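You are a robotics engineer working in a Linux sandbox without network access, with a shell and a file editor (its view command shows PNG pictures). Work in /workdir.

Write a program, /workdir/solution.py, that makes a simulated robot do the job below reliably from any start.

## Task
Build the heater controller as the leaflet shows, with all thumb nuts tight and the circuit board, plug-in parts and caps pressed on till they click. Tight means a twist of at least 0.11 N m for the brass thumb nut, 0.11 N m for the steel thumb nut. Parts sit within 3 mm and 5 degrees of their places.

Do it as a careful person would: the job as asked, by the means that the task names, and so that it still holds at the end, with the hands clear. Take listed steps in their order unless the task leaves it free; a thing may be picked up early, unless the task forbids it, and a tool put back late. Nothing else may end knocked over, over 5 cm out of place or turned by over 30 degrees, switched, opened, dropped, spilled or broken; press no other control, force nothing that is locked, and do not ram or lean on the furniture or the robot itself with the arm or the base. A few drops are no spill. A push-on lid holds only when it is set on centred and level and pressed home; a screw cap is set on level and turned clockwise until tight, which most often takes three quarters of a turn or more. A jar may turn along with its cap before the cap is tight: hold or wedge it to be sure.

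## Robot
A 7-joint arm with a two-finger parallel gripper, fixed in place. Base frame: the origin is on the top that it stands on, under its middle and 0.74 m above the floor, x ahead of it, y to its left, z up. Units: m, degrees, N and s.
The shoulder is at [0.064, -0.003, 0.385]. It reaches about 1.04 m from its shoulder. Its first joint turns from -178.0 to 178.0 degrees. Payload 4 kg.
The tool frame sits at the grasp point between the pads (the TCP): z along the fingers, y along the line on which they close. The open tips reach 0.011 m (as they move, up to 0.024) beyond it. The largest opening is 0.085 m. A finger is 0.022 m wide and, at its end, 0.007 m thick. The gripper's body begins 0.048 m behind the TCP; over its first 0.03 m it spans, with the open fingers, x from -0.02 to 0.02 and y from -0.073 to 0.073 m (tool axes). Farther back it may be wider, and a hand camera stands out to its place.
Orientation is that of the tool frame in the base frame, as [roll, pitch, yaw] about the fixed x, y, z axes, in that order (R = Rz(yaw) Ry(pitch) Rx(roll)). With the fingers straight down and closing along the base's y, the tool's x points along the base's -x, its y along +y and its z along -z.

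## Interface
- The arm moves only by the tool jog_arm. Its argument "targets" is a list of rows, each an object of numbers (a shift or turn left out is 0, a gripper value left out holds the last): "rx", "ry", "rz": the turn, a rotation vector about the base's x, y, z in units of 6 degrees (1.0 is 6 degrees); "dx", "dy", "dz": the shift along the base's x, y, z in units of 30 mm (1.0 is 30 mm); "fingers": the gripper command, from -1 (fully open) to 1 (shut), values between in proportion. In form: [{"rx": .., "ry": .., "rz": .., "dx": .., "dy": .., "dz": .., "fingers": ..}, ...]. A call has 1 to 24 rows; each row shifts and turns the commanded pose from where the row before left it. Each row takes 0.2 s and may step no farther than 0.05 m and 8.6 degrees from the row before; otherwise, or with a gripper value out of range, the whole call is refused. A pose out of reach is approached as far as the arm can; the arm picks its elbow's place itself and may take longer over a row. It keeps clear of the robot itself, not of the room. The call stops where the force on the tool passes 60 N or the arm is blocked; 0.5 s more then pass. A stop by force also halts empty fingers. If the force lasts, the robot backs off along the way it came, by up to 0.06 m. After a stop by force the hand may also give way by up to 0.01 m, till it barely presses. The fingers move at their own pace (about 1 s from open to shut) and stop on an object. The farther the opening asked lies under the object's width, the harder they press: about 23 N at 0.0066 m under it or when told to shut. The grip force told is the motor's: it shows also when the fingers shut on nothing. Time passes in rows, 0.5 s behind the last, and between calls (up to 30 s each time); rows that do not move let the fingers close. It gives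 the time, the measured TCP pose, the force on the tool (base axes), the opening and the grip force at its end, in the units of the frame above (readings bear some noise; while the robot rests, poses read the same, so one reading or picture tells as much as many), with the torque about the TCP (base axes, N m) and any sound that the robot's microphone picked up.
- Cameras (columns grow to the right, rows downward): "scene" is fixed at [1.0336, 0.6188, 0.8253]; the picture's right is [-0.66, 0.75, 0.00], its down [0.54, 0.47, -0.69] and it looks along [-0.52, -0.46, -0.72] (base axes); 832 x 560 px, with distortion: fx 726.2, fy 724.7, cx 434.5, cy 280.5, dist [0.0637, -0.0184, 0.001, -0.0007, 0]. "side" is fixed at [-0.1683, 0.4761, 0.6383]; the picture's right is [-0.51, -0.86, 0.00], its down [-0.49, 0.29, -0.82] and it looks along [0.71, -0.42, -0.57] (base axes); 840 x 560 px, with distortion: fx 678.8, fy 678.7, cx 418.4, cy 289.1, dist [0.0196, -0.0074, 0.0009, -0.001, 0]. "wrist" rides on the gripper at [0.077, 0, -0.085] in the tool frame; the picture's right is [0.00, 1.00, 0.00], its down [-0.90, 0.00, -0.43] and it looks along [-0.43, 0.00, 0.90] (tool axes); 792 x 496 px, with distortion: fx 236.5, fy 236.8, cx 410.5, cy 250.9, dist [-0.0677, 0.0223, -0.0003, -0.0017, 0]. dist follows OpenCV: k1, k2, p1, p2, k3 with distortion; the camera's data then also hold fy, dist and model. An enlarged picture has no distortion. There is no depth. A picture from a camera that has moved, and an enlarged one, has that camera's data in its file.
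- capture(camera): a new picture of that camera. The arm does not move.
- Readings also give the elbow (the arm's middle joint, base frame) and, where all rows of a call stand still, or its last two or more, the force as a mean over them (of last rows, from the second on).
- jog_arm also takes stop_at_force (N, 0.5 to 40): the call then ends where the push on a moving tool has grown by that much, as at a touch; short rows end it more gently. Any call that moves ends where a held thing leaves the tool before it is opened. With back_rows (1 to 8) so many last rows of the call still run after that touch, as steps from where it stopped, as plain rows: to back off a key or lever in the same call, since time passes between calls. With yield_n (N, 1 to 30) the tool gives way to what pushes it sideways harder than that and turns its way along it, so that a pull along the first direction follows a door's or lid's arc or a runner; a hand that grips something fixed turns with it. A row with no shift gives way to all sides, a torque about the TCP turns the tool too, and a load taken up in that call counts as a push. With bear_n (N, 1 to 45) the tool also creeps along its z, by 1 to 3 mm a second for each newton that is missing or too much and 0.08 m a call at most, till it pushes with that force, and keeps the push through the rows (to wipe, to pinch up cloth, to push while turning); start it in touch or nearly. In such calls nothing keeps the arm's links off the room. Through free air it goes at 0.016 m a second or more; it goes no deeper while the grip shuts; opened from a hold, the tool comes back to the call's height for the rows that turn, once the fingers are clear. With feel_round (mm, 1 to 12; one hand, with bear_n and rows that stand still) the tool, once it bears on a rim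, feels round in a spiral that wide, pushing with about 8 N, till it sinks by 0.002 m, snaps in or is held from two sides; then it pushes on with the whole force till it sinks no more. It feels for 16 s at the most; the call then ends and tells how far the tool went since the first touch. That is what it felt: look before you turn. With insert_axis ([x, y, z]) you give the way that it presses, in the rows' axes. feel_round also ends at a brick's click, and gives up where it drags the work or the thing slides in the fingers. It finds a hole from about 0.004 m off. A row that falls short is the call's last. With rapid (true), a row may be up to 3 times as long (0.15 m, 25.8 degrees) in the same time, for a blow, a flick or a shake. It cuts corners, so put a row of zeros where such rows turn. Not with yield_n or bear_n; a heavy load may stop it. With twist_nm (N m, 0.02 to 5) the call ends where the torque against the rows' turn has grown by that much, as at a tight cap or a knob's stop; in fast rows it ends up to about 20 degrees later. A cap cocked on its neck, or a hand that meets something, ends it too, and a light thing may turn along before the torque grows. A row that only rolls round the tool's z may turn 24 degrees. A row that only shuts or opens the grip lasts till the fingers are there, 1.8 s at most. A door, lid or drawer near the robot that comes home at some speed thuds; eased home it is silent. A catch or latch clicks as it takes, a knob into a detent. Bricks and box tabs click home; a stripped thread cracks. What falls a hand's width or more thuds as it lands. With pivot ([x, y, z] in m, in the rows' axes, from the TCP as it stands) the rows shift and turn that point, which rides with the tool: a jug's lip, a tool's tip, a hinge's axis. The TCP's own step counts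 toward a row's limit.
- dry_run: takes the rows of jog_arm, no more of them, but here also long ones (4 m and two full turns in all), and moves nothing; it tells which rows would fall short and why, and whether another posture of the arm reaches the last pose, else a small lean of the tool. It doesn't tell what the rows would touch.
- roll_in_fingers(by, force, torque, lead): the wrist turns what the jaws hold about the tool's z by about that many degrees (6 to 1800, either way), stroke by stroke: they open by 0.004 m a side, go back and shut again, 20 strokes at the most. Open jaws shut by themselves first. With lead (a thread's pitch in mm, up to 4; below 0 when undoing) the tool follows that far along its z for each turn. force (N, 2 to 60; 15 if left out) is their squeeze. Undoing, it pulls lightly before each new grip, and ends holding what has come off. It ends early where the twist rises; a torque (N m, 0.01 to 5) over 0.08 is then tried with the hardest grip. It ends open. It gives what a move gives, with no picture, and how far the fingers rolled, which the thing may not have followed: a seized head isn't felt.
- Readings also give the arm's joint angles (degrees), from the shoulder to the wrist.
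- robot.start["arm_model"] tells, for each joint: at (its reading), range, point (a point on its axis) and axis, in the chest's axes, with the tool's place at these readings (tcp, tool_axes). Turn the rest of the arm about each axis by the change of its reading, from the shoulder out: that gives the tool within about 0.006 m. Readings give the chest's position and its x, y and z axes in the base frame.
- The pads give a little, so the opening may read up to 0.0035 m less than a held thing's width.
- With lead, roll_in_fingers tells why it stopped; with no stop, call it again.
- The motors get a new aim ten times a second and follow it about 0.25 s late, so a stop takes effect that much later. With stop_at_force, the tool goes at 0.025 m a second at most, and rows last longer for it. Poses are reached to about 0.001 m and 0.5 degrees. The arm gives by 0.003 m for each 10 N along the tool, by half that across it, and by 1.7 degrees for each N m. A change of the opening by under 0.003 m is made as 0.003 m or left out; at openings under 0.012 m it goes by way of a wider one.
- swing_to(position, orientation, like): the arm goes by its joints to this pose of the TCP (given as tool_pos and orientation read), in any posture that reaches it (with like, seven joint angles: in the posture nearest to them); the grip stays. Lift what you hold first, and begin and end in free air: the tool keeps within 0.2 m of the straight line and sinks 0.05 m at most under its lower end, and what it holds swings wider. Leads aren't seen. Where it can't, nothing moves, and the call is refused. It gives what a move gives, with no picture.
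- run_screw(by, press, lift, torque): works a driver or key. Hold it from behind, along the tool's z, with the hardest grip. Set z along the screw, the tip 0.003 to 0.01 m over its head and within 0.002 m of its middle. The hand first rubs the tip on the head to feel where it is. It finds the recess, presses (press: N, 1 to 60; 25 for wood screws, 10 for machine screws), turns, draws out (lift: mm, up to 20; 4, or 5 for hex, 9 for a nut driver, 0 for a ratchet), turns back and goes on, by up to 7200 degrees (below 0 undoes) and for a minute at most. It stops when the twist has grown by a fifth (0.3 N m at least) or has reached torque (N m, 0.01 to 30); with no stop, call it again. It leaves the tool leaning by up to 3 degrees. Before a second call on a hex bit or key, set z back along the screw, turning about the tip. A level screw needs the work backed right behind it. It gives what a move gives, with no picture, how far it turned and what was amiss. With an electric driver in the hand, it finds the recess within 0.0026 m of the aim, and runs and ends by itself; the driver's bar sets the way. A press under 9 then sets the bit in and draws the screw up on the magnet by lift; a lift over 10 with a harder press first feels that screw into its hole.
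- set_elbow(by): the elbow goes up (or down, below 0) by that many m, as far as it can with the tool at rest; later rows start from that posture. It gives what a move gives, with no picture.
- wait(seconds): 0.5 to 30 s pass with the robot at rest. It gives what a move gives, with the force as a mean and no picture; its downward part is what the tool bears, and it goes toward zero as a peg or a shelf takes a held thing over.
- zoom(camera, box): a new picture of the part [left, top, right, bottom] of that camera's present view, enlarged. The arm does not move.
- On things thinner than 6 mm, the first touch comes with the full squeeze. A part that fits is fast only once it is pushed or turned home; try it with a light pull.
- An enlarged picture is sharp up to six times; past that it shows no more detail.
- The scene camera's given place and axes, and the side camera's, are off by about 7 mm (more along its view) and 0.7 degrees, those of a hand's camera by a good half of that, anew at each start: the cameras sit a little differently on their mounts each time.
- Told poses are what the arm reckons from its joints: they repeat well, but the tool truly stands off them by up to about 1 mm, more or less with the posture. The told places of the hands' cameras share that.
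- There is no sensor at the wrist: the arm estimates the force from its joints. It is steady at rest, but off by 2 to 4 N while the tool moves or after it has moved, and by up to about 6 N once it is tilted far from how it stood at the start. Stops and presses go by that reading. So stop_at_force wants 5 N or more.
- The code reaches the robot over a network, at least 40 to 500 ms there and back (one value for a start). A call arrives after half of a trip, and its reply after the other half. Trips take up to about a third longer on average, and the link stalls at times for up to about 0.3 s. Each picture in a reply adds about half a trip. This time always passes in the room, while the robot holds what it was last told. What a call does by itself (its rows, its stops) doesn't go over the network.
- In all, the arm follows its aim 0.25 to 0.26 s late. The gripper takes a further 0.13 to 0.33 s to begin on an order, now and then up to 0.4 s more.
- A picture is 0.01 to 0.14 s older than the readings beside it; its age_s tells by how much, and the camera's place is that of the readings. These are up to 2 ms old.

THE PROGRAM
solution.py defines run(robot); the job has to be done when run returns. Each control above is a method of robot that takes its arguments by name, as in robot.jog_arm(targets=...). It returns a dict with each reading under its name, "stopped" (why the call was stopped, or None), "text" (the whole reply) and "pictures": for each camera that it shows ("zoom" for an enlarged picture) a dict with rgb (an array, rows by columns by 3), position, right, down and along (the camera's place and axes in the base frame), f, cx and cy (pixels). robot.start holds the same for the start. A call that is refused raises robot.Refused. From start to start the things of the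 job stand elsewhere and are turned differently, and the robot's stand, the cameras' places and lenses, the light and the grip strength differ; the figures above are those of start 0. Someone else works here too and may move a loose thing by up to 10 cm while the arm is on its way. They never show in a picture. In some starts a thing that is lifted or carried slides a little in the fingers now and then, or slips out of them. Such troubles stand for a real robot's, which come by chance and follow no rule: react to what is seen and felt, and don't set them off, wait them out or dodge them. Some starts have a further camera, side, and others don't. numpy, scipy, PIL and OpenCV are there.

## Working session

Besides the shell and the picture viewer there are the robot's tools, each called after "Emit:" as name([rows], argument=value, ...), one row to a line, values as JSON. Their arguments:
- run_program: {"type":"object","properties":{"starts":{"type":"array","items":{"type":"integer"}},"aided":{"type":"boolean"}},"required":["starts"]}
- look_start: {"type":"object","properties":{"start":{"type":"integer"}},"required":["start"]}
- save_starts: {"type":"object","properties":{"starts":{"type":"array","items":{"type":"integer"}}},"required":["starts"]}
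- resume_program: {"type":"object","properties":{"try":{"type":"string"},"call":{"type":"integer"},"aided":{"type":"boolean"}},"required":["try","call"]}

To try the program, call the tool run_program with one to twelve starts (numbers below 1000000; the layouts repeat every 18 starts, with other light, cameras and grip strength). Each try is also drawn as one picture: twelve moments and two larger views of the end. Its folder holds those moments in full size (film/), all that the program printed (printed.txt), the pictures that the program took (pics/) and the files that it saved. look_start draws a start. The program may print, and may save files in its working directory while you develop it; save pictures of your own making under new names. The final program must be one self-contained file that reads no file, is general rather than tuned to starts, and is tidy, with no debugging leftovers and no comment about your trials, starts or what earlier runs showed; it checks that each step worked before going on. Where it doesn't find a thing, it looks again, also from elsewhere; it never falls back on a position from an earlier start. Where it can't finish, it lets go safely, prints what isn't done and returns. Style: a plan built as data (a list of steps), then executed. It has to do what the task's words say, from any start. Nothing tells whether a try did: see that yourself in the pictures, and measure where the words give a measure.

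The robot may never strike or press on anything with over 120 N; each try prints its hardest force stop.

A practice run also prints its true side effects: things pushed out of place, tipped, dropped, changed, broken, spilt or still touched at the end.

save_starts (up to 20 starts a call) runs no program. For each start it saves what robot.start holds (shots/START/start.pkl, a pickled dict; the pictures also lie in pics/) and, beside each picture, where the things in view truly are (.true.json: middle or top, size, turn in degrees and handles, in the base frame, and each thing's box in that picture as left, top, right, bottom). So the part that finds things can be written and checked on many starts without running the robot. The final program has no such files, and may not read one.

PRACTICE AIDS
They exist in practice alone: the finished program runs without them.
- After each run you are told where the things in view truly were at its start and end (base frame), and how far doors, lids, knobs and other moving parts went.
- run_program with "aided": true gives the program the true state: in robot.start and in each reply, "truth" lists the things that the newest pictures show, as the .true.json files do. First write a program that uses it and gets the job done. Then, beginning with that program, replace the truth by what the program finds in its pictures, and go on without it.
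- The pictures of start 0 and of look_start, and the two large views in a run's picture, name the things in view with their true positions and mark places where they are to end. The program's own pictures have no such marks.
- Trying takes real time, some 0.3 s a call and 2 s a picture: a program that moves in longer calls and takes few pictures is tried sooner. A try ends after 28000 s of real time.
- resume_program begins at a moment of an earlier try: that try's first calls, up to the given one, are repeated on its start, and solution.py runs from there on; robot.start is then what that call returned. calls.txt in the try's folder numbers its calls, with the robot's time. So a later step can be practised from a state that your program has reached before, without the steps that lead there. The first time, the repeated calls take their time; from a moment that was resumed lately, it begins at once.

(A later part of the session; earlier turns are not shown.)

```bash
cd /workdir; cat src/30_vision.py src/35_finder.py
```

```text
# ------------------------------------------------------------------------------------------ seeing

@dataclass(eq=False)
class Body:
    """A shape at a place: in the base frame, or in the tool's frame while it is held."""
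    shape: Shape
    pose: np.ndarray
    held: bool = False

    def placed(self, view):
        return view.tool @ self.pose if self.held else self.pose


class View:
    """A picture without distortion, with its camera and the hand's state when it was taken."""
    WAYS = 8

    def __init__(self, picture, mount=None, opening=OPEN):
        axes = np.column_stack([picture["right"], picture["down"], picture["along"]])
        self.camera = frame(picture["position"], Rotation.from_matrix(axes).as_matrix())
        self.f, self.centre = float(picture["f"]), np.array([picture["cx"], picture["cy"]])
        self.rgb = np.ascontiguousarray(picture["rgb"])
        if picture.get("dist") is not None:
            lens = np.array([[self.f, 0, picture["cx"]], [0, picture.get("fy", self.f), picture["cy"]], [0, 0, 1]])
            ideal = np.array([[self.f, 0, picture["cx"]], [0, self.f, picture["cy"]], [0, 0, 1]])
            self.rgb = cv2.undistort(self.rgb, lens, np.array(picture["dist"], float), None, ideal)
        self.size = np.array(self.rgb.shape[1::-1])
        self.image = cv2.GaussianBlur(np.sqrt(self.rgb.astype(np.float32) + 8) * 22, (0, 0), 0.9)
        self.tool = self.hand = None
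        self._evidence = {}
        if mount is not None:
            self.tool, self.hand = self.camera @ inverse(MOUNT), Body(hand_shape(opening), np.eye(4), held=True)
            self.camera = self.tool @ mount

    @property
    def eye(self):
        return self.camera[:3, 3]

    def project(self, points):
        local = (points - self.eye) @ self.camera[:3, :3]
        return self.f * local[..., :2] / np.maximum(local[..., 2:], 1e-3) + self.centre

    def inside(self, pixels, border=4):
        return np.all((pixels > border) & (pixels < self.size - 1 - border), axis=-1)

    def ray(self, pixels):
        flat = (np.asarray(pixels, float) - self.centre) / self.f
        return np.concatenate([flat, np.ones_like(flat[..., :1])], axis=-1) @ self.camera[:3, :3].T

    def at_height(self, pixels, height):
        ray = self.ray(pixels)
        return self.eye + ray * (height - self.eye[2]) / np.minimum(ray[..., 2:], -1e-3)

    def scale(self, point):
        """Pixels to the metre at that point."""
        return self.f / max((point - self.eye) @ self.camera[:3, 2], 0.02)

    def sample(self, image, pixels):
        pixels = pixels.astype(np.float32)
        return cv2.remap(image, pixels[..., 0], pixels[..., 1], cv2.INTER_LINEAR, borderMode=cv2.BORDER_REPLICATE)

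    def unhidden(self, points, others):
        clear = np.ones(len(points), bool)
        if len(points):
            sight = np.linspace(points.mean(0), self.eye, 12)
            width = np.abs(points - sight[0]).max() * 1.7 + np.linalg.norm(sight[1] - sight[0]) / 2
            for other, grown in others:
                back = inverse(other.placed(self))
                if (np.abs(apply(back, sight) - other.shape.middle) < other.shape.half + width).all(1).any():
                    clear &= ~other.shape.hides(apply(back, points), apply(back, self.eye), grown)
        return clear

    def edges(self, body, others=(), stride=1):
        """A body's visible edge points, their pixels and their normals in the picture."""
        pose = body.placed(self)
        points, directions, facing = body.shape.outline(apply(inverse(pose), self.eye))
        points, directions = apply(pose, points[facing][::stride]), directions[facing][::stride] @ pose[:3, :3].T
        pixels = self.project(points)
        tangents = self.project(points + MM * directions) - pixels
        keep = self.inside(pixels) & (np.linalg.norm(tangents, axis=1) > 0.25 * MM * self.scale(pose[:3, 3]))
        if not self.hand or body.shape is not self.hand.shape:
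            screens = [(body, -0.3 * MM)] + [(other, -0.1 * MM) for other in others if other is not body]
            screens += [(self.hand, (0.25 if body.held else 1.2) * MM)] if self.hand else []
            keep[keep] = self.unhidden(points[keep], screens)
        return points[keep], pixels[keep], unit(tangents[keep])[:, ::-1] * (-1, 1)

    def nearest_edges(self, pixels, normals, reach):
        """How far along each normal the picture has an edge, and whether it has one."""
        offsets = np.arange(-reach - 2, reach + 3, dtype=float)
        lines = pixels[:, None] + offsets[:, None] * normals[:, None]
        sideways = 1.5 * normals[:, None, ::-1] * (-1, 1)
        left, middle, right = (self.sample(self.image, lines + k * sideways) for k in (-1, 0, 1))
        profile = (left + middle + right) / 3
        strength = np.linalg.norm(profile[:, 2:] - profile[:, :-2], axis=2) / 2
        askew = np.linalg.norm(right - left, axis=2)[:, 2:-2] / 3
        before, here, after = strength[:, :-2], strength[:, 1:-1], strength[:, 2:]
        peak = (here > before) & (here >= after) & (here > 2.2) & (here > 1.3 * askew)
        offsets = offsets[2:-2] + 0.5 * (before - after) / np.where(peak, before - 2 * here + after, -1e3)
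        merit = np.where(peak, np.sqrt(here) * np.exp(-2 * (offsets / reach) ** 2), 0)
        best = np.arange(len(pixels)), merit.argmax(1)
        return offsets[best], merit[best] > 0

    def evidence(self, slack):
        """For each way that an edge may run, how well one shows within slack pixels of each pixel."""
        if slack not in self._evidence:
            dx, dy = (cv2.Sobel(self.image, cv2.CV_32F, *order, scale=1 / 8) for order in ((1, 0), (0, 1)))
            xx, yy, xy = (dx * dx).sum(2), (dy * dy).sum(2), (dx * dy).sum(2)
            disc = cv2.getStructuringElement(cv2.MORPH_ELLIPSE, (2 * (slack // 2) + 1,) * 2)
            maps = []
            for angle in np.arange(self.WAYS) * np.pi / self.WAYS:
                c, s = float(np.cos(angle)), float(np.sin(angle))
                across = np.maximum(c * c * xx + 2 * c * s * xy + s * s * yy, 0)
                strength = np.sqrt(across) - 1.7 * np.sqrt(np.maximum(xx + yy - across, 0))
                level = cv2.dilate(np.clip((strength - 1.2) / 4, 0, 1), disc)
                maps.append(cv2.GaussianBlur(level, (0, 0), max(0.5, slack / 3)))
            self._evidence[slack] = np.uint8(255 * np.array(maps) * np.pad(np.ones(self.size[::-1] - 2), 1))
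        return self._evidence[slack]


def spread(sideways, upward, tilt, twist):
    """How far a pose may be off (mm, mm, degrees, degrees), as a sigma for each of its six ways."""
    return np.r_[np.array([sideways, sideways, upward]) * MM, np.radians([tilt, tilt, twist])]


def search(views, shape, poses, shifts, slack, others=(), held=False, points=110):
    """Tries each pose at each shift. Gives (score, pose) with each pose's best shift, the best first."""
    results = []
    for pose in poses:
        total, count = np.zeros(len(shifts)), 0
        for view in views:
            body = Body(shape, pose, held)
            places, _, normals = view.edges(body, others, stride=max(1, len(shape.edges) // (2 * points)))
            local = np.float32((places - view.eye) @ view.camera[:3, :3]).T[:, None]
            steps = np.float32((shifts @ view.tool[:3, :3].T if held else shifts) @ view.camera[:3, :3]).T[:, :, None]
            x, y, depth = local + steps
            u, v = (np.clip(np.int32(view.f * each / depth + float(centre + 0.5)), 0, size - 1)
                    for each, centre, size in zip((x, y), view.centre, view.size))
            ways = np.round(np.arctan2(normals[:, 1], normals[:, 0]) * View.WAYS / np.pi).astype(int) % View.WAYS
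            maps = view.evidence(int(np.clip(2 * round(slack * view.scale(body.placed(view)[:3, 3]) / 2), 2, 12)))
            total += maps.take((ways * view.size[1] + v) * view.size[0] + u).sum(1) / 255
            count += len(places)
        results.append((total.max() / (count + 12 * len(views)), shift(*shifts[total.argmax()]) @ pose))
    return sorted(results, key=lambda result: -result[0])


def grid(radius, step, heights=(0.0,)):
    line = np.arange(-round(radius / step), round(radius / step) + 1) * step
    return lattice(line, line, heights)


def edge_equations(view, body, others, reach):
    """Each seen edge point's miss in pixels, and its gradient against a shift of the point."""
    points, pixels, normals = view.edges(body, others)
    if not len(points):
        return points, points, np.zeros(0), 0
    offsets, found = view.nearest_edges(pixels, normals, reach)
    local = (points - view.eye) @ view.camera[:3, :3]
    slope = np.column_stack([normals, -np.sum(normals * local[:, :2], 1) / local[:, 2]]) * view.f / local[:, 2:]
    return points[found], (slope @ view.camera[:3, :3].T)[found], offsets[found], len(points)


def lever(points, gradients, pose, outer):
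    """Gradients against a nudge of pose, whose outer frame stands at outer."""
    return np.hstack([gradients @ outer[:3, :3], np.cross(points - (outer @ pose)[:3, 3], gradients) @ outer[:3, :3]])


def solve(rows, misses, drift, sigma, width):
    """A robust least-squares step that also pulls back towards the first guess."""
    step, prior = np.zeros(len(sigma)), 1.5 ** 2 / sigma ** 2
    for _ in range(5):
        weights = 1 / (1 + ((misses - rows @ step) / width) ** 2)
        step = np.linalg.solve(rows.T @ (rows * weights[:, None]) + np.diag(prior),
                               rows.T @ (weights * misses) - prior * drift)
    return step


def match(views, body, others=()):
    """The share of a body's visible edge points that have an edge under them, and how many are visible."""
    hits = total = 0
    for view in views:
        _, _, misses, count = edge_equations(view, body, others, 3)
        allowed = np.clip(0.3 * MM * view.scale(body.placed(view)[:3, 3]), 1.0, 2.5)
        hits, total = hits + np.sum(np.abs(misses) < allowed), total + count
    return hits / (total + 8), total


def fit(views, body, sigma, others=(), reaches=(10, 8, 6, 4, 3, 3), anchor=None):
    """Moves the body's pose onto the edges in the pictures and tells how well it matches."""
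    anchor = body.pose if anchor is None else anchor
    for reach in reaches:
        rows, misses = [], []
        for view in views:
            points, gradients, miss, _ = edge_equations(view, body, others, reach)
            rows.append(lever(points, gradients, body.pose, view.tool if body.held else np.eye(4)))
            misses.append(miss)
        step = solve(np.vstack(rows), np.concatenate(misses), difference(body.pose, anchor), sigma, reach / 4)
        body.pose = nudged(body.pose, step)
    return match(views, body, others)[0]


def calibrate(views, finger_views, chassis, seen):
    """Finds how the hand camera really sits, from the chassis as each view has seen it and from the pads."""
    anchor = chassis.pose

    def disagreement(step):
        correction, pose = nudged(MOUNT, step[:6]) @ inverse(MOUNT), nudged(anchor, step[6:])
        misses = [difference(view.tool @ correction @ inverse(view.tool) @ each, pose) / spread(0.3, 0.6, 0.3, 0.1)
                  for view, each in zip(views, seen)]
        return np.concatenate(misses + [step / np.r_[spread(4, 4, 0.5, 0.5), spread(20, 2, 0.15, 5)]])

    step = least_squares(disagreement, np.zeros(12), x_scale=1e-3, loss="soft_l1").x
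    mount, chassis.pose = nudged(MOUNT, step[:6]), nudged(anchor, step[6:])
    sigma = np.r_[spread(4, 4, 0.5, 0.5), spread(20, 2, 0.03, 5), np.tile(spread(0.04, 0.04, 0.01, 0.01), len(views))]
    slips = np.zeros((len(views), 6))
    for round_, reach in enumerate((8, 8, 6, 6, 6, 4, 3, 3)):
        if round_ == 3:
            depths = np.arange(-6, 6, 0.25) * MM
            depth = max(depths, key=lambda z: match(finger_views, Body(finger_views[0].hand.shape, shift(z=z), True))[0])
            mount, chassis.pose = shift(z=-depth) @ mount, shift(z=depth) @ chassis.pose
        rows, misses = [], []
        for index, view in enumerate(views + finger_views):
            on_chassis = index < len(views)
            view.camera = (nudged(view.tool, slips[index]) if on_chassis else view.tool) @ mount
            points, gradients, miss, _ = edge_equations(view, chassis if on_chassis else view.hand, (), reach)
            row = np.zeros((len(miss), len(sigma)))
            row[:, :6] = -lever(points, gradients, mount, view.tool)
            if on_chassis:
                row[:, 6:12] = lever(points, gradients, chassis.pose, np.eye(4))
                row[:, 12 + 6 * index:18 + 6 * index] = -lever(points, gradients, view.tool, np.eye(4))
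            rows.append(row)
            misses.append(miss)
        drift = np.r_[difference(mount, MOUNT), difference(chassis.pose, anchor), slips.ravel()]
        step = solve(np.vstack(rows), np.concatenate(misses), drift, sigma, reach / 4)
        mount, chassis.pose = nudged(mount, step[:6]), nudged(chassis.pose, step[6:12])
        slips += step[12:].reshape(-1, 6)
    for view in views + finger_views:
        view.camera = view.tool @ mount
    return mount


def find_chassis(view):
    """Looks for a grey plate on the yellowish mat, then tests the chassis' edges there: (score, pose)."""
    cell, height, shape = 5 * MM, (MAT_THICKNESS - MAT_TOP) * MM, chassis_shape()
    xs, ys = np.meshgrid(np.arange(-0.5, 1.0, cell), np.arange(-1.0, 1.0, cell))
    pixels = view.project(np.dstack([xs, ys, np.full_like(xs, height)]))
    logs = np.log(view.sample(view.rgb, pixels).astype(np.float32) + 10)
    yellowness = np.clip((logs[..., 0] + logs[..., 1]) / 2 - logs[..., 2], -0.2, 0.45)
    x, y = np.meshgrid(*[np.arange(-30, 31) * cell] * 2)
    yaws, responses = np.arange(0, 180, 5), []
    for c, s in zip(np.cos(np.radians(yaws)), np.sin(np.radians(yaws))):
        outside = np.maximum(np.abs(c * x + s * y) - 0.095, np.abs(c * y - s * x) - 0.065)
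        plate, ring = outside < 0, (outside > 0) & (outside < 0.03)
        responses.append(cv2.filter2D(yellowness, -1, ring / ring.sum() - plate / plate.sum()))
    responses = np.array(responses) * (view.inside(pixels, 30) & (np.hypot(xs, ys) < 0.8))
    poses = []
    for _ in range(5):
        k, row, column = np.unravel_index(responses.argmax(), responses.shape)
        responses[:, max(row - 16, 0):row + 16, max(column - 16, 0):column + 16] = 0
        poses += [shift(xs[row, column], ys[row, column], height) @ turn("z", yaws[k] + flip + more)
                  for flip in (0, 180) for more in (-10, -5, 0, 5, 10)]
    results = [(0.0, poses[0])]
    for _, pose in search([view], shape, poses, grid(0.018, 0.003), 0.004, points=200)[:6]:
        body = Body(shape, pose)
        fit([view], body, spread(10, 8, 0.7, 4), reaches=(5, 4, 3, 3))
        score, count = match([view], body)
        results.append((score * min(1.0, count / 400), body.pose))
    return max(results, key=lambda result: result[0])


# -------------------------------------------------------------------------------- finding the parts

def in_colour(rgb, name):
    colour = COLOURS[name]
    hue, saturation, value = np.moveaxis(cv2.cvtColor(np.float32(rgb), cv2.COLOR_RGB2HSV), -1, 0)
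    hue = (hue + 30) % 360 - 30
    return np.all([(low <= each) & (each <= high) for each, low, high in
                   zip((hue, saturation, value), colour[::2], colour[1::2])], axis=0)


def white_balance(views, chassis):
    """The gains that give the mat its usual colour."""
    points = apply(chassis, lattice(np.arange(-340, 350, 10), np.arange(75, 190, 10), [MAT_TOP]) * MM)
    pixels = [view.project(points) for view in views]
    colours = [view.sample(view.rgb, each[None])[0][view.inside(each)] for view, each in zip(views, pixels)]
    return MAT_COLOUR / np.median(np.vstack(colours), axis=0)


class TopView:
    """Pictures laid flat on the bench, to pick out the spots where a part may lie."""
    CELL, HEIGHT, CORNER = 1.5 * MM, (MAT_TOP + 10) * MM, np.array([-0.45, -0.33])

    def __init__(self, views, chassis, gains):
        self.views, self.chassis = views, chassis
        xs, ys = np.meshgrid(*(np.arange(low, high * MM + 0.005, self.CELL) for low, high in zip(self.CORNER, TABLE_HIGH)))
        self.points = apply(chassis, np.dstack([xs, ys, np.full_like(xs, self.HEIGHT)]))
        self.images, self.free = [], []
        for view in views:
            pixels = view.project(self.points)
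            blurred = cv2.GaussianBlur(view.rgb, (0, 0), max(0.5, 0.4 * self.CELL * view.f / view.eye[2]))
            self.images.append(np.float32(view.sample(blurred, pixels) * gains))
            self.free.append(np.uint8(view.inside(pixels)))
            self._cover(view, self.free[-1], view.hand)

    def _cover(self, view, free, body):
        eye = apply(inverse(self.chassis), view.eye)
        for corners in apply(inverse(self.chassis) @ body.placed(view), body.shape.corners).reshape(-1, 8, 3):
            if corners[:, 2].min() < eye[2]:
                flat = eye + (corners - eye) * (eye[2] - self.HEIGHT) / np.maximum(eye[2] - corners[:, 2:], 0.02)
                hull = cv2.convexHull(np.int32(np.round((flat[:, :2] - self.CORNER) / self.CELL)))
                cv2.fillConvexPoly(free, hull, 0)
                cv2.polylines(free, [hull], True, 0, 2)

    def cover(self, body):
        """Leaves out what this body hides."""
        for view, free in zip(self.views, self.free):
            self._cover(view, free, body)

    def spots(self, kind, count):
        """The likeliest places of a part of this kind."""
        radius = round(kind.patch * MM / self.CELL)
        disc = np.float32(cv2.getStructuringElement(cv2.MORPH_ELLIPSE, (2 * radius + 1,) * 2))
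        total, seen = 0.0, 0.5
        for image, free in zip(self.images, self.free):
            mask = in_colour(image, kind.colour)
            if kind.colour == "gold":
                mask &= in_colour(image, "brass") | (image.max(2) > 1.2)
            response = cv2.filter2D(np.float32(mask & free), -1, disc / disc.sum())
            if kind.colour == "steel":
                response = np.minimum(2 * response, 1) * self.roundness(image, free, radius + 2)
            total, seen = total + response * free, seen + free
        response, spots = cv2.GaussianBlur(np.float32(total / seen), (0, 0), radius / 3), []
        while len(spots) < count and response.max() > 0.06:
            row, column = np.unravel_index(response.argmax(), response.shape)
            spots.append(self.points[row, column])
            cv2.circle(response, (int(column), int(row)), 2 * radius + 2, 0, -1)
        return spots

    @staticmethod
    def roundness(image, free, radius):
        """How much the edges round each cell run all ways, as they do round a small thing."""
        grey = np.log(image.mean(2) + 0.05)
        dx, dy = cv2.Sobel(grey, -1, 1, 0), cv2.Sobel(grey, -1, 0, 1)
        weight = cv2.erode(free, np.ones((3, 3))) / (dx * dx + dy * dy + 0.1)
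        xx, yy, xy = (cv2.blur(each * weight, (2 * radius + 1,) * 2) for each in (dx * dx, dy * dy, dx * dy))
        return 2 * (xx + yy - np.hypot(xx - yy, 2 * xy))


def distinct(rotations, symmetry, degrees):
    """The rotations without those that give a part of this symmetry nearly the same look as an earlier one."""
    kept, limit = [], np.cos(np.radians(degrees))
    for rotation in rotations:
        if kept:
            x, _, z = np.einsum("nij,ij->jn", np.array(kept)[:, :3, :3], rotation[:3, :3])
            if np.any((z > limit) & ((symmetry == 0) | ((np.abs(x) if symmetry == 2 else x) > limit))):
                continue
        kept.append(rotation)
    return kept


def standing_at(kind, rotation, spot, level, eye):
    """The part's pose in this rotation on that level, with its middle in line with the eye and the spot."""
    height = level + kind.shape.middle @ rotation[2, :3] - kind.shape.lowest(rotation[2, :3])
    return shift(*eye + (spot - eye) * (eye[2] - height) / (eye[2] - spot[2])) @ rotation @ shift(*-kind.shape.middle)


def colour_share(views, body, colour, gains, others=()):
    """How much of what shows of the body's first solid has this colour."""
    solid, coloured, shown = body.shape.solids[0], 0.0, 1e-6
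    inner = solid[:3] + lattice(*[np.linspace(-0.6, 0.6, 5)] * 3) * solid[3:6]
    for view in views:
        points = apply(body.placed(view), inner)
        pixels = view.project(points)
        clear = view.inside(pixels) & view.unhidden(points, [(other, 0) for other in (*others, view.hand)])
        area = cv2.contourArea(cv2.convexHull(np.float32(pixels)))
        coloured += area * np.sum(clear & in_colour(view.sample(view.rgb, pixels[None]) * gains, colour)[0])
        shown += area * clear.sum()
    return coloured / shown


def best_fit(views, kind, poses, reach, others, tries, held=False):
    """Shifts each pose by up to reach onto the edges and fits the likeliest ones: (score, pose)."""
    slack = max(reach / 6, 0.1 * kind.shape.radius if kind.shape.radius < 0.03 else 0.003)
    found = search(views, kind.shape, poses, grid(reach, slack * 0.7), slack, others, held, points=70)[:tries]
    results = [(0.0, poses[0])]
    for _, pose in found:
        body = Body(kind.shape, pose, held)
        results.append((refine(views, body, spread(3, 3, 8, 8), others, 2 * slack), body.pose))
    return max(results, key=lambda result: result[0])


def refine(views, body, sigma, others, miss):
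    """Fits a body that may be off by miss."""
    first = np.clip(miss * max(view.scale(body.placed(view)[:3, 3]) for view in views), 4, 24)
    return fit(views, body, sigma, others, np.round(np.geomspace(first, 3, 7)).astype(int))


def recognise(views, kind, spot, levels, others, thorough=True):
    """Finds how a part of this kind lies near the spot, on one of these levels: (score, pose)."""
    eye = min((view.eye for view in views), key=lambda eye: np.linalg.norm(eye[:2] - spot[:2]))
    step, reach = np.clip(0.17 / kind.shape.radius, 3, 15), 0.006 + 0.3 * kind.shape.radius
    rests = distinct([turn("z", yaw) @ turn(*rest) for rest in kind.rests for yaw in np.arange(0, 360, step)],
                     kind.symmetry, step / 2)
    poses = [standing_at(kind, rotation, spot, level, eye) for level in levels for rotation in rests]
    score, pose = best_fit(views, kind, poses, reach, others, 5)
    if thorough and score < 0.75 and len(kind.rests) > 1:
        anyhow = [frame(rotation=each) for each in Rotation.random(2500, 0).as_matrix()]
        poses = [standing_at(kind, rotation, apply(pose, kind.shape.middle), min(levels), eye)
                 for rotation in distinct(anyhow, kind.symmetry, 20 if kind.symmetry else 14)]
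        score, pose = max((score, pose), best_fit(views, kind, poses, 0.006, others, 10), key=lambda result: result[0])
    return score, pose


def find_panels(views, kind, chassis, others):
    """Scans the mat for panels of this kind's length that stand in their feet: (score, pose), the best first."""
    stood, found, results = kind.shape.joined(feet_shape(kind.shape)), [], []
    for x, y, yaw in itertools.product(np.arange(-300, 301, 60), np.arange(-160, 161, 54), (0, 90)):
        pose = chassis @ shift(x * MM, y * MM, MAT_TOP * MM) @ turn("z", yaw)
        near = sorted(views, key=lambda view: np.linalg.norm(view.eye - pose[:3, 3]))[:3]
        found += search(near, stood, [pose], grid(0.03, 0.0025) @ chassis[:3, :3].T, 0.003, points=90)
    for _, pose in sorted(found, key=lambda result: -result[0])[:14]:
        along = lattice(np.arange(-70, 70, 2), (-2, -1, 0, 1, 2), [0]) * MM @ pose[:3, :3].T
        leaning = [pose @ turn("x", angle) for angle in (-2, 0, 2)]
        body = Body(stood, search(views, stood, leaning, along, 0.001, others)[0][1])
        if all(apart(body.pose, other)[0] > 0.01 for _, other in results):
            results.append((refine(views, body, spread(3, 0.5, 2, 2), others, 0.001), body.pose))
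    return sorted(results, key=lambda result: -result[0])
```

```bash
cd /workdir; cat src/40_arm.py src/50_bench.py
```

```text
# ----------------------------------------------------------------------------------------- the arm

class Arm:
    """The arm's kinematics, from the model that the robot tells. Joint angles are in radians."""

    def __init__(self, start):
        model, chest = start["arm_model"], frame(start["chest position"], np.transpose(start["chest axes"]))
        self.rest, self.limits = np.radians(model["at"]), np.radians(model["range"])
        self.points, self.axes = apply(chest, model["point"]), unit(np.array(model["axis"]) @ chest[:3, :3].T)
        self.tool = chest @ frame(model["tcp"], Rotation.from_matrix(np.transpose(model["tool_axes"])).as_matrix())
        self.skews = np.cross(np.eye(3), self.axes[:, None])
        self.shoulder = np.r_[self.points[0, :2], self.points[1, 2]]
        self.links = np.linalg.norm(np.diff(np.vstack([self.points[1::2], self.tool[:3, 3]]), axis=0), axis=1)

    def forward(self, angles):
        """The tool's pose, and each joint's point and axis."""
        change = (angles - self.rest)[:, None, None]
        turns = np.eye(3) + np.sin(change) * self.skews + (1 - np.cos(change)) * self.skews @ self.skews
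        rotation, offset, points, axes = np.eye(3), np.zeros(3), np.zeros((7, 3)), np.zeros((7, 3))
        for k in range(7):
            points[k], axes[k] = rotation @ self.points[k] + offset, rotation @ self.axes[k]
            rotation = rotation @ turns[k]
            offset = points[k] - rotation @ self.points[k]
        return frame(offset, rotation) @ self.tool, points, axes

    def refine(self, pose, angles):
        """Joint angles near the given ones that reach the pose, or None."""
        for _ in range(12):
            tool, points, axes = self.forward(angles)
            miss = np.r_[pose[:3, 3] - tool[:3, 3], 0.3 * cv2.Rodrigues(pose[:3, :3] @ tool[:3, :3].T)[0].ravel()]
            if np.linalg.norm(miss) < 0.3 * MM:
                return angles
            jacobian = np.vstack([np.cross(axes, tool[:3, 3] - points).T, 0.3 * axes.T])
            angles = angles + jacobian.T @ np.linalg.solve(jacobian @ jacobian.T + 1e-5 * np.eye(6), miss)
        return None

    def solutions(self, pose, swivel):
        """The postures that reach the pose with the elbow swivelled that many degrees from straight up."""
        upper, lower, hand = self.links
        to_wrist = pose[:3, 3] - hand * pose[:3, 2] - self.shoulder
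        span = np.linalg.norm(to_wrist)
        bend = (span ** 2 - upper ** 2 - lower ** 2) / (2 * upper * lower)
        if abs(bend) > 1:
            return
        along = to_wrist / span
        up = Rotation.from_rotvec(along * np.radians(swivel)).apply(unit(UP - along[2] * along))
        share = (upper + lower * bend) / span
        to_elbow, across = share * along + np.sqrt(1 - share ** 2) * up, np.cross(up, along)
        upper_arm = np.column_stack([np.cross(across, to_elbow), across, to_elbow])
        forearm = upper_arm @ turn("y", np.degrees(np.arccos(bend)))[:3, :3]
        seed = np.r_[self.zyz(upper_arm) * (1, 1, -1), np.arccos(bend),
                     self.zyz(forearm.T @ pose[:3, :3] * (-1, -1, 1)) * (-1, 1, -1)]
        angles = self.refine(pose, seed)
        if angles is not None:
            flipped = angles * (1, 1, 1, 1, 1, -1, 1) + np.array([0, 0, 0, 0, 1, 0, 1]) * np.pi
            yield from (np.radians(wrapped(np.degrees(each))) for each in (angles, flipped))

    @staticmethod
    def zyz(rotation):
        return np.array([np.arctan2(rotation[1, 2], rotation[0, 2]), np.arccos(np.clip(rotation[2, 2], -1, 1)),
                         np.arctan2(rotation[2, 1], -rotation[2, 0])])

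    def strain(self, angles):
        """How awkward a posture is: near a joint's limit, stretched out or with a straight wrist."""
        room = np.degrees(np.minimum(angles - self.limits[:, 0], self.limits[:, 1] - angles))
        elbow, roll, wrist = np.degrees(np.abs(angles[3:6]))
        if room.min() < 3 or elbow < 16 or wrist < 6:
            return np.inf
        return np.sum(np.maximum(20 - room, 0)) + max(35 - elbow, 0) + 2 * max(20 - wrist, 0) + 0.1 * roll

    def posture(self, poses):
        """The easiest posture at the first pose from which the arm can go on through the others: (strain, angles)."""
        best = np.inf, None
        for swivel in (0, -20, 20, -40, 40):
            if best[0] < abs(swivel) / 2:
                break
            for first in self.solutions(poses[0], swivel):
                angles, worst = first, self.strain(first)
                for pose in poses[1:]:
                    angles = self.refine(pose, angles) if worst < np.inf else None
                    worst = np.inf if angles is None else max(worst, self.strain(angles))
                if worst + abs(swivel) / 2 < best[0]:
                    best = worst + abs(swivel) / 2, first
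        return best

    def forearm_balls(self, angles):
        points = self.forward(angles)[1]
        return np.column_stack([np.linspace(points[3], points[5], 6), np.full(6, 0.05)])


def moved(pose, balls):
    return np.column_stack([apply(pose, balls[:, :3]), balls[:, 3]])


def clearance(balls, bodies, enough=0.03):
    """The least gap between the balls and the bodies, counted up to enough."""
    centre = balls[:, :3].mean(0)
    extent = np.max(np.linalg.norm(balls[:, :3] - centre, axis=1) + balls[:, 3])
    for body in bodies:
        rotation, origin = body.pose[:3, :3], body.pose[:3, 3]
        if max(np.abs((centre - origin) @ rotation - body.shape.middle) - body.shape.half) > extent + enough:
            continue
        local = (balls[:, :3] - origin) @ rotation
        near = np.all(np.abs(local - body.shape.middle) < body.shape.half + balls[:, 3:] + enough, axis=1)
        if near.any():
            enough = min(enough, np.min(body.shape.distance(local[near]) - balls[near, 3]))
    return enough


class Trouble(Exception):
    """A step went wrong in a way that another attempt may mend."""


class NoWay(Trouble):
    """The arm can't get there; nothing has moved."""


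class Hand:
    """The robot's controls in metres and poses, with its latest readings.

    tool is where the hand is measured to be, and aim is where it was last sent.
    """

    def __init__(self, robot):
        self.robot, self.mount, self.lens = robot, MOUNT, robot.start["pictures"]["wrist"]
        self.reply, self.tool, self.aim, self.heard = None, None, None, ""
        self._read(robot.start)

    def _read(self, reply, aim=None):
        rotation = Rotation.from_euler("xyz", reply["orientation"], degrees=True)
        self.reply, self.tool = reply, frame(reply["tool_pos"], rotation.as_matrix())
        followed = aim is not None and not reply["stopped"] and apart(aim, self.tool)[0] < 0.02
        self.aim = aim if followed else self.tool
        self.heard += f"{reply.get('heard') or ''} "

    @property
    def angles(self):
        return np.radians(self.reply["joint angles"])

    @property
    def width(self):
        return float(np.clip(self.reply["width"], 0, OPEN))

    @property
    def clicked(self):
        return "snap" in self.heard or "click" in self.heard

    def do(self, control, aim=None, **arguments):
        """Calls a control and tells why it stopped, if it did."""
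        try:
            self._read(getattr(self.robot, control)(**arguments), aim)
        except self.robot.Refused as refusal:
            raise Trouble(f"{control} was refused: {refusal}") from refusal
        return self.reply["stopped"]

    def move(self, goal, stride=0.025, **options):
        """Goes straight to the goal, in rows no longer than stride."""
        distance, angle = apart(goal, self.aim)
        count = min(int(max(distance / stride, angle / 6)) + 1, 24)
        step = difference(goal, self.aim) / count * np.repeat([1 / 0.03, np.degrees(1) / 6], 3)
        row = dict(zip(("dx", "dy", "dz", "rx", "ry", "rz"), step.tolist()))
        return self.do("jog_arm", goal, targets=[row] * count, **options)

    def rise(self, height, stride=0.025, **options):
        return self.move(shift(z=height) @ self.aim, stride, **options)

    def swing(self, goal, angles):
        orientation = Rotation.from_matrix(goal[:3, :3]).as_euler("xyz", degrees=True)
        return self.do("swing_to", goal, position=goal[:3, 3].tolist(), orientation=orientation.tolist(),
                       like=np.degrees(angles).tolist())

    def grip(self, opening):
        self.do("jog_arm", self.aim, targets=[{"fingers": float(np.clip(1 - 2 * opening / OPEN, -1, 1))}])

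    def feel(self, force, radius):
        """Bears down on a rim and feels round for the hole."""
        return self.do("jog_arm", targets=[{}] * 4, bear_n=force, feel_round=radius, insert_axis=[0, 0, -1])

    def look(self, points=None, margin=0.01):
        """A picture of the hand camera, enlarged to show these points with a margin round them."""
        if points is None:
            return View(self.robot.capture(camera="wrist")["pictures"]["wrist"], self.mount, self.width)
        local = apply(inverse(self.tool @ self.mount), points)
        local[:, 2] = np.maximum(local[:, 2], 0.02)
        size = np.array(self.lens["rgb"].shape[1::-1])
        matrix = np.array([[self.lens["f"], 0, self.lens["cx"]], [0, self.lens["f"], self.lens["cy"]], [0, 0, 1]])
        local[:, :2] = np.clip(local[:, :2], -2 * local[:, 2:], 2 * local[:, 2:])
        pixels = cv2.projectPoints(local, np.zeros(3), np.zeros(3), matrix, np.array(self.lens["dist"], float))[0][:, 0]
        border = margin * self.lens["f"] / local[:, 2:]
        low, high = np.maximum((pixels - border).min(0), 0), np.minimum((pixels + border).max(0), size)
        half = size / 2 * np.clip(np.max((high - low) / size), 1 / 6, 0.9)
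        middle = np.clip((low + high) / 2, half, size - half)
        box = np.round(np.r_[middle - half, middle + half]).astype(int).tolist()
        view = View(self.robot.zoom(camera="wrist", box=box)["pictures"]["zoom"], self.mount, self.width)
        self.tool = view.tool
        return view


# --------------------------------------------------------------------------------- the work place

FREE_AIR = 0.025
BENCH_PLACES = [(x, 0.13) for x in (-0.3, -0.1, 0.1, 0.3)] + [(x, -0.07) for x in (0.3, 0.1, -0.1, -0.3)]
OUTER_PLACES = [(-0.32, -0.22), (0.32, -0.22)]


@dataclass(eq=False)
class Part(Body):
    """One of the kit's parts; its pose is None while it isn't known."""
    name: str = ""
    seated: bool = False
    score: float = 0.0              # how well its edges matched when it was last seen closely

    @property
    def kind(self):
        return KINDS[self.name]

    @property
    def middle(self):
        return apply(self.pose, self.shape.middle)


class Workplace:
    """What the robot knows of its bench, and how it gets about there."""

    def __init__(self, robot, names):
        self.hand, self.arm = Hand(robot), Arm(robot.start)
        self.chassis = Body(chassis_shape(), None)
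        self.parts = [Part(KINDS[name].shape, None, name=name) for name in names]
        self.fixtures, self.gains = [], np.ones(3)

    @property
    def held(self):
        return next((part for part in self.parts if part.held), None)

    @property
    def level(self):
        """The height of the mat's top."""
        return self.chassis.pose[2, 3] + MAT_TOP * MM

    def obstacles(self, *but):
        placed = [part for part in self.parts if part.pose is not None and not part.held]
        return [body for body in self.fixtures + placed if body not in but]

    def balls(self, opening):
        """The hand with what it holds, as balls in the tool's frame."""
        if self.held is None:
            return hand_balls(opening)
        points = apply(self.held.pose, np.vstack([self.held.shape.corners, self.held.shape.edges[::5, :3]]))
        return np.vstack([hand_balls(opening), np.column_stack([points, np.zeros(len(points))])])

    def gap(self, angles, balls):
        tool = self.arm.forward(angles)[0]
        return clearance(np.vstack([moved(tool, balls), self.arm.forearm_balls(angles)]), self.obstacles())

    def in_free_air(self, pose, angles, balls):
        """The pose, raised until the hand is well clear of everything: (gap, pose, angles)."""
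        best = self.gap(angles, balls), pose, angles
        for height in (0.02, 0.04, 0.07):
            raised = self.arm.refine(shift(z=height) @ pose, angles) if best[0] < FREE_AIR else None
            if raised is not None and self.arm.strain(raised) < np.inf and self.gap(raised, balls) > best[0] + 0.003:
                best = self.gap(raised, balls), shift(z=height) @ pose, raised
        return best

    def travel(self, goal, angles):
        """Rises clear, swings over by the joints with the arm lifted as far as is needed, and sinks to the goal."""
        hand, balls = self.hand, self.balls(self.hand.width)
        first_gap, first, start = self.in_free_air(hand.aim, hand.angles, balls)
        last_gap, last, end = self.in_free_air(goal, angles, balls)
        needed = min(FREE_AIR, first_gap - 0.003, last_gap - 0.003)
        for raised, both_ends in ((0, False), (8, False), (16, False), (12, True), (25, True), (40, True)):
            count = int(np.degrees(np.abs(end - start)[:6].max()) / 50) + (2 if raised else 1)
            stops = np.linspace(start, end, count + 1) + np.radians([0, -raised, 0, 0, 0, 0, 0])
            route = [start, *(stops if both_ends else stops[1:-1]), end]
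            path = np.vstack([np.linspace(a, b, 12) for a, b in zip(route, route[1:])])
            if all(self.gap(each, balls) >= needed for each in path):
                break
        else:
            raise NoWay("there is no clear way for the arm")
        stopped = first is not hand.aim and hand.move(first, 0.012)
        for stop in route[1:]:
            stopped = stopped or hand.swing(last if stop is end else self.arm.forward(stop)[0], stop)
        if stopped or last is not goal and hand.move(goal, 0.012):
            raise Trouble(f"the arm was stopped on its way ({hand.reply['stopped']})")

    def viewpoint(self, target, distance, yaws, tilts=(0, 15, 30, -15, -30), bias=12):
        """The easiest pose that has the target that far from the camera, bias degrees off the fingers' way."""
        balls, best = self.balls(self.hand.width), (np.inf, None, None)
        sight = self.hand.mount[:3, 3] + distance * turn("y", -bias)[:3, 2]
        for (rank, yaw), tilt in itertools.product(enumerate(yaws), tilts):
            pose = shift(*target) @ hand_down(yaw, tilt) @ shift(*-sight)
            cost = 4 * rank + abs(tilt - tilts[0])
            strain, angles = self.arm.posture([pose]) if cost < best[0] else (np.inf, None)
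            if cost + strain < best[0] and self.gap(angles, balls) > 0.025:
                best = cost + strain, pose, angles
        if best[1] is None:
            raise NoWay("there is no place to look from")
        return best[1:]

    def outward(self, point):
        """Yaws for the hand at a point, with the camera away from the arm's column first."""
        bearing = np.degrees(np.arctan2(*(point[:2] - self.arm.shoulder[:2])[::-1]))
        return bearing + np.array([0, 40, -40, 80, -80, 120, -120, 160, -160])

    def find_chassis(self):
        """Finds the chassis in the first pictures, or else in new ones from high above."""
        pictures = self.hand.robot.start["pictures"]
        sightings = [find_chassis(View(pictures["wrist"], MOUNT))]
        if sightings[0][0] < 0.5:
            sightings += [find_chassis(View(pictures[name])) for name in pictures if name != "wrist"]
        for bearing in (0, -45, 45, -90, 90):
            if max(score for score, _ in sightings) >= 0.5:
                break
            self.hand.rise(0.45 - self.hand.tool[2, 3])
            overview = turn("z", bearing) @ shift(0.45, 0, 0.45) @ hand_down(0, 15)
            self.travel(overview, self.arm.posture([overview])[1])
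            sightings.append(find_chassis(self.hand.look()))
        score, pose = max(sightings, key=lambda sighting: sighting[0])
        if score < 0.5:
            raise Trouble("the chassis was not found")
        self.anchor(shift(*pose[:2, 3], (MAT_THICKNESS - MAT_TOP) * MM) @ turn("z", heading(pose)))

    def anchor(self, pose):
        """Sets the chassis and the bench's fixed things round it."""
        self.chassis.pose = pose
        self.fixtures = [self.chassis, Body(bench_shape(), pose), Body(holders_shape(), pose),
                         Body(leaflet_shape(), pose @ LEAFLET_PLACE), Body(stand_shape(), np.eye(4))]

    def calibrate(self):
        """Looks at the chassis from all sides to learn its exact place and how the camera sits."""
        views, hand = [], self.hand
        middle = apply(self.chassis.pose, [0, 0, 25 * MM])
        bearing = self.outward(middle)[0]
        hand.grip(0.06)
        for yaw, tilt in ((135, 0), (45, 20), (-45, -5), (-135, 15), (0, 0)):
            self.travel(*self.viewpoint(middle, 0.24, bearing + yaw + np.array([0, 15, -15]), (tilt, tilt + 10, 0)))
            views.append(hand.look(apply(self.chassis.pose, self.chassis.shape.corners), 0.012))
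        pads = [hand.look(apply(hand.tool, views[-1].hand.shape.corners[[0, 7, 80, 87]]), 0.012)]
        slips = []
        for view in views:
            body = Body(self.chassis.shape, self.chassis.pose)
            turned = [body.pose @ turn("z", more) for more in np.arange(-2.5, 3)]
            body.pose = search([view], body.shape, turned, grid(0.021, 0.0015), 0.002, points=200)[0][1]
            fit([view], body, spread(3, 3, 1, 1))
            slips.append(body.pose)
        hand.mount = calibrate(views, pads, self.chassis, slips)
        if match(views, self.chassis)[0] < 0.5:
            raise Trouble("the chassis does not look as it should")
        self.anchor(self.chassis.pose)

    def levels(self, spot):
        """The heights of the surfaces on which a thing at this spot may lie."""
        x, y = apply(inverse(self.chassis.pose), spot)[:2] / MM
        inside_mat = min(x - MAT_LOW[0], y - MAT_LOW[1], MAT_HIGH[0] - x, MAT_HIGH[1] - y)
        on_plate = min(95 - abs(x), 65 - abs(y))
        return ([self.level] * int(inside_mat > -10 and on_plate < 10) + [self.chassis.pose[2, 3]] * int(on_plate > -10)
                + [self.level - MAT_THICKNESS * MM] * int(inside_mat < 5))

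    def sweep(self, places, side=0):
        """Pictures from high above these places of the bench."""
        views = []
        self.hand.grip(OPEN)
        for x, y in places:
            spot = apply(self.chassis.pose, [x, y, MAT_TOP * MM])
            with suppress(NoWay):
                self.travel(*self.viewpoint(spot, 0.33, np.roll(self.outward(spot), -side), bias=6))
                views.append(self.hand.look(spot[None], 0.15))
        return views

    def leads(self, views, top, kind, count):
        """Where a part of this kind may be, the likeliest first."""
        others = self.obstacles()
        if kind.patch:
            found = []
            for spot in top.spots(kind, count):
                showing = [view for view in views if view.inside(view.project(spot), 3)] or views
                levels = [level + kind.perch * MM for level in self.levels(spot)]
                found.append(recognise(showing, kind, spot, levels, others, thorough=False))
        else:
            found = [(score, pose) for score, pose in find_panels(views, kind, self.chassis.pose, others)
                     if clearance(np.r_[apply(pose, kind.shape.middle), 0][None], others) > 0.004
                     and colour_share(views, Body(kind.shape, pose), kind.colour, self.gains, others) > kind.tint]
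        poses = []
        for score, pose in sorted(found, key=lambda result: -result[0]):
            if score > 0.3 and all(apart(pose, other)[0] > 0.6 * kind.shape.radius for other in poses):
                poses.append(pose)
        return poses

    def top_view(self, views):
        top = TopView(views, self.chassis.pose, self.gains)
        for body in self.obstacles(self.fixtures[1]):
            top.cover(body)
        return top

    def survey(self):
        """Looks over the whole bench and notes where each part seems to be."""
        views = self.sweep(BENCH_PLACES)
        self.gains = white_balance(views, self.chassis.pose)
        top = self.top_view(views)
        top.cover(Body(Shape(3.0).solid(0, 0, 0, 20, 190, 130), self.chassis.pose))
        for name, kind in KINDS.items():
            parts = [part for part in self.parts if part.name == name]
            for part, pose in zip(parts, self.leads(views, top, kind, len(parts) + 4)):
                part.pose = pose
                top.cover(part)
                if kind.perch:
                    length, width = 2 * kind.shape.solids[0, 3:5] / MM
                    self.fixtures.append(Body(Shape(3.0).solid(0, 0, -kind.perch, -1, length, width), pose))
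                if not kind.patch:
                    part.pose = pose @ turn("z", 180 * round(heading(inverse(self.chassis.pose) @ pose) / 180))
                    self.fixtures.append(Body(feet_shape(kind.shape), pose))
                    top.cover(self.fixtures[-1])

    def vantage(self, part, earlier):
        """A pose from which the part shows well, from another side than in the earlier views."""
        balls, others, best = self.balls(OPEN), self.obstacles(part), (np.inf, None, None)
        points = apply(part.pose, part.shape.middle + 0.7 * (part.shape.corners[:8] - part.shape.middle))
        for distance, tilt, yaw in itertools.product((0.18, 0.23), (0, 15, -15, 30, -30), self.outward(part.middle)):
            sight = self.hand.mount[:3, 3] + (distance + 0.6 * part.shape.radius) * turn("y", -28)[:3, 2]
            pose = shift(*part.middle) @ hand_down(yaw, tilt) @ shift(*-sight)
            eye = apply(pose, self.hand.mount[:3, 3])
            angles = [np.degrees(np.arccos(unit(eye - part.middle) @ unit(view.eye - part.middle))) for view in earlier]
            cost = 0.3 * abs(tilt) + 200 * (distance - 0.18) + sum(max(45 - angle, 0) for angle in angles)
            if cost < best[0]:
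                hidden = np.any([other.shape.hides(apply(inverse(other.pose), points), apply(inverse(other.pose), eye),
                                                   -MM) for other in others], axis=0)
                strain, joints = self.arm.posture([pose])
                cost += 80 * hidden.mean() + 0.5 * strain
                if cost < best[0] and self.gap(joints, balls) > 0.02:
                    best = cost, pose, joints
        if best[1] is None:
            raise NoWay(f"there is no place from which to see the {part.name}")
        return best[1:]

    def inspect(self, part):
        """Looks closely from two sides, settles how the part lies and tells whether it is there."""
        views, others, kind = [], self.obstacles(part), part.kind
        self.hand.grip(OPEN)
        for _ in range(2):
            self.travel(*self.vantage(part, views))
            views.append(self.hand.look(apply(part.pose, part.shape.corners), 0.018))
        spot = part.middle
        score = refine(views, part, spread(3, 3, 6, 6), others, 0.003)
        if kind.patch and (score < 0.7 or len(kind.rests) > 1):
            levels = [level + kind.perch * MM for level in self.levels(spot)]
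            score, part.pose = max((score, part.pose), recognise(views, kind, spot, levels, others),
                                   key=lambda result: result[0])
        part.score = score
        return score > 0.45 and colour_share(views, part, kind.colour, self.gains, others) > kind.tint

    def locate(self, part):
        """Makes sure of the part's place; if it isn't where it was, looks round there and then everywhere."""
        rounds = [(BENCH_PLACES, 0), (BENCH_PLACES + OUTER_PLACES, 3)]
        if part.pose is not None:
            rounds.insert(0, ([apply(inverse(self.chassis.pose), part.middle)[:2]], 0))
            with suppress(NoWay):
                if self.inspect(part):
                    return
        for places, side in rounds:
            part.pose = None
            views = self.sweep(places, side)
            for part.pose in self.leads(views, self.top_view(views), part.kind, 6)[:3] if views else ():
                with suppress(NoWay):
                    if self.inspect(part):
                        return
        part.pose = None
        raise Trouble(f"the {part.name} was not found")
```

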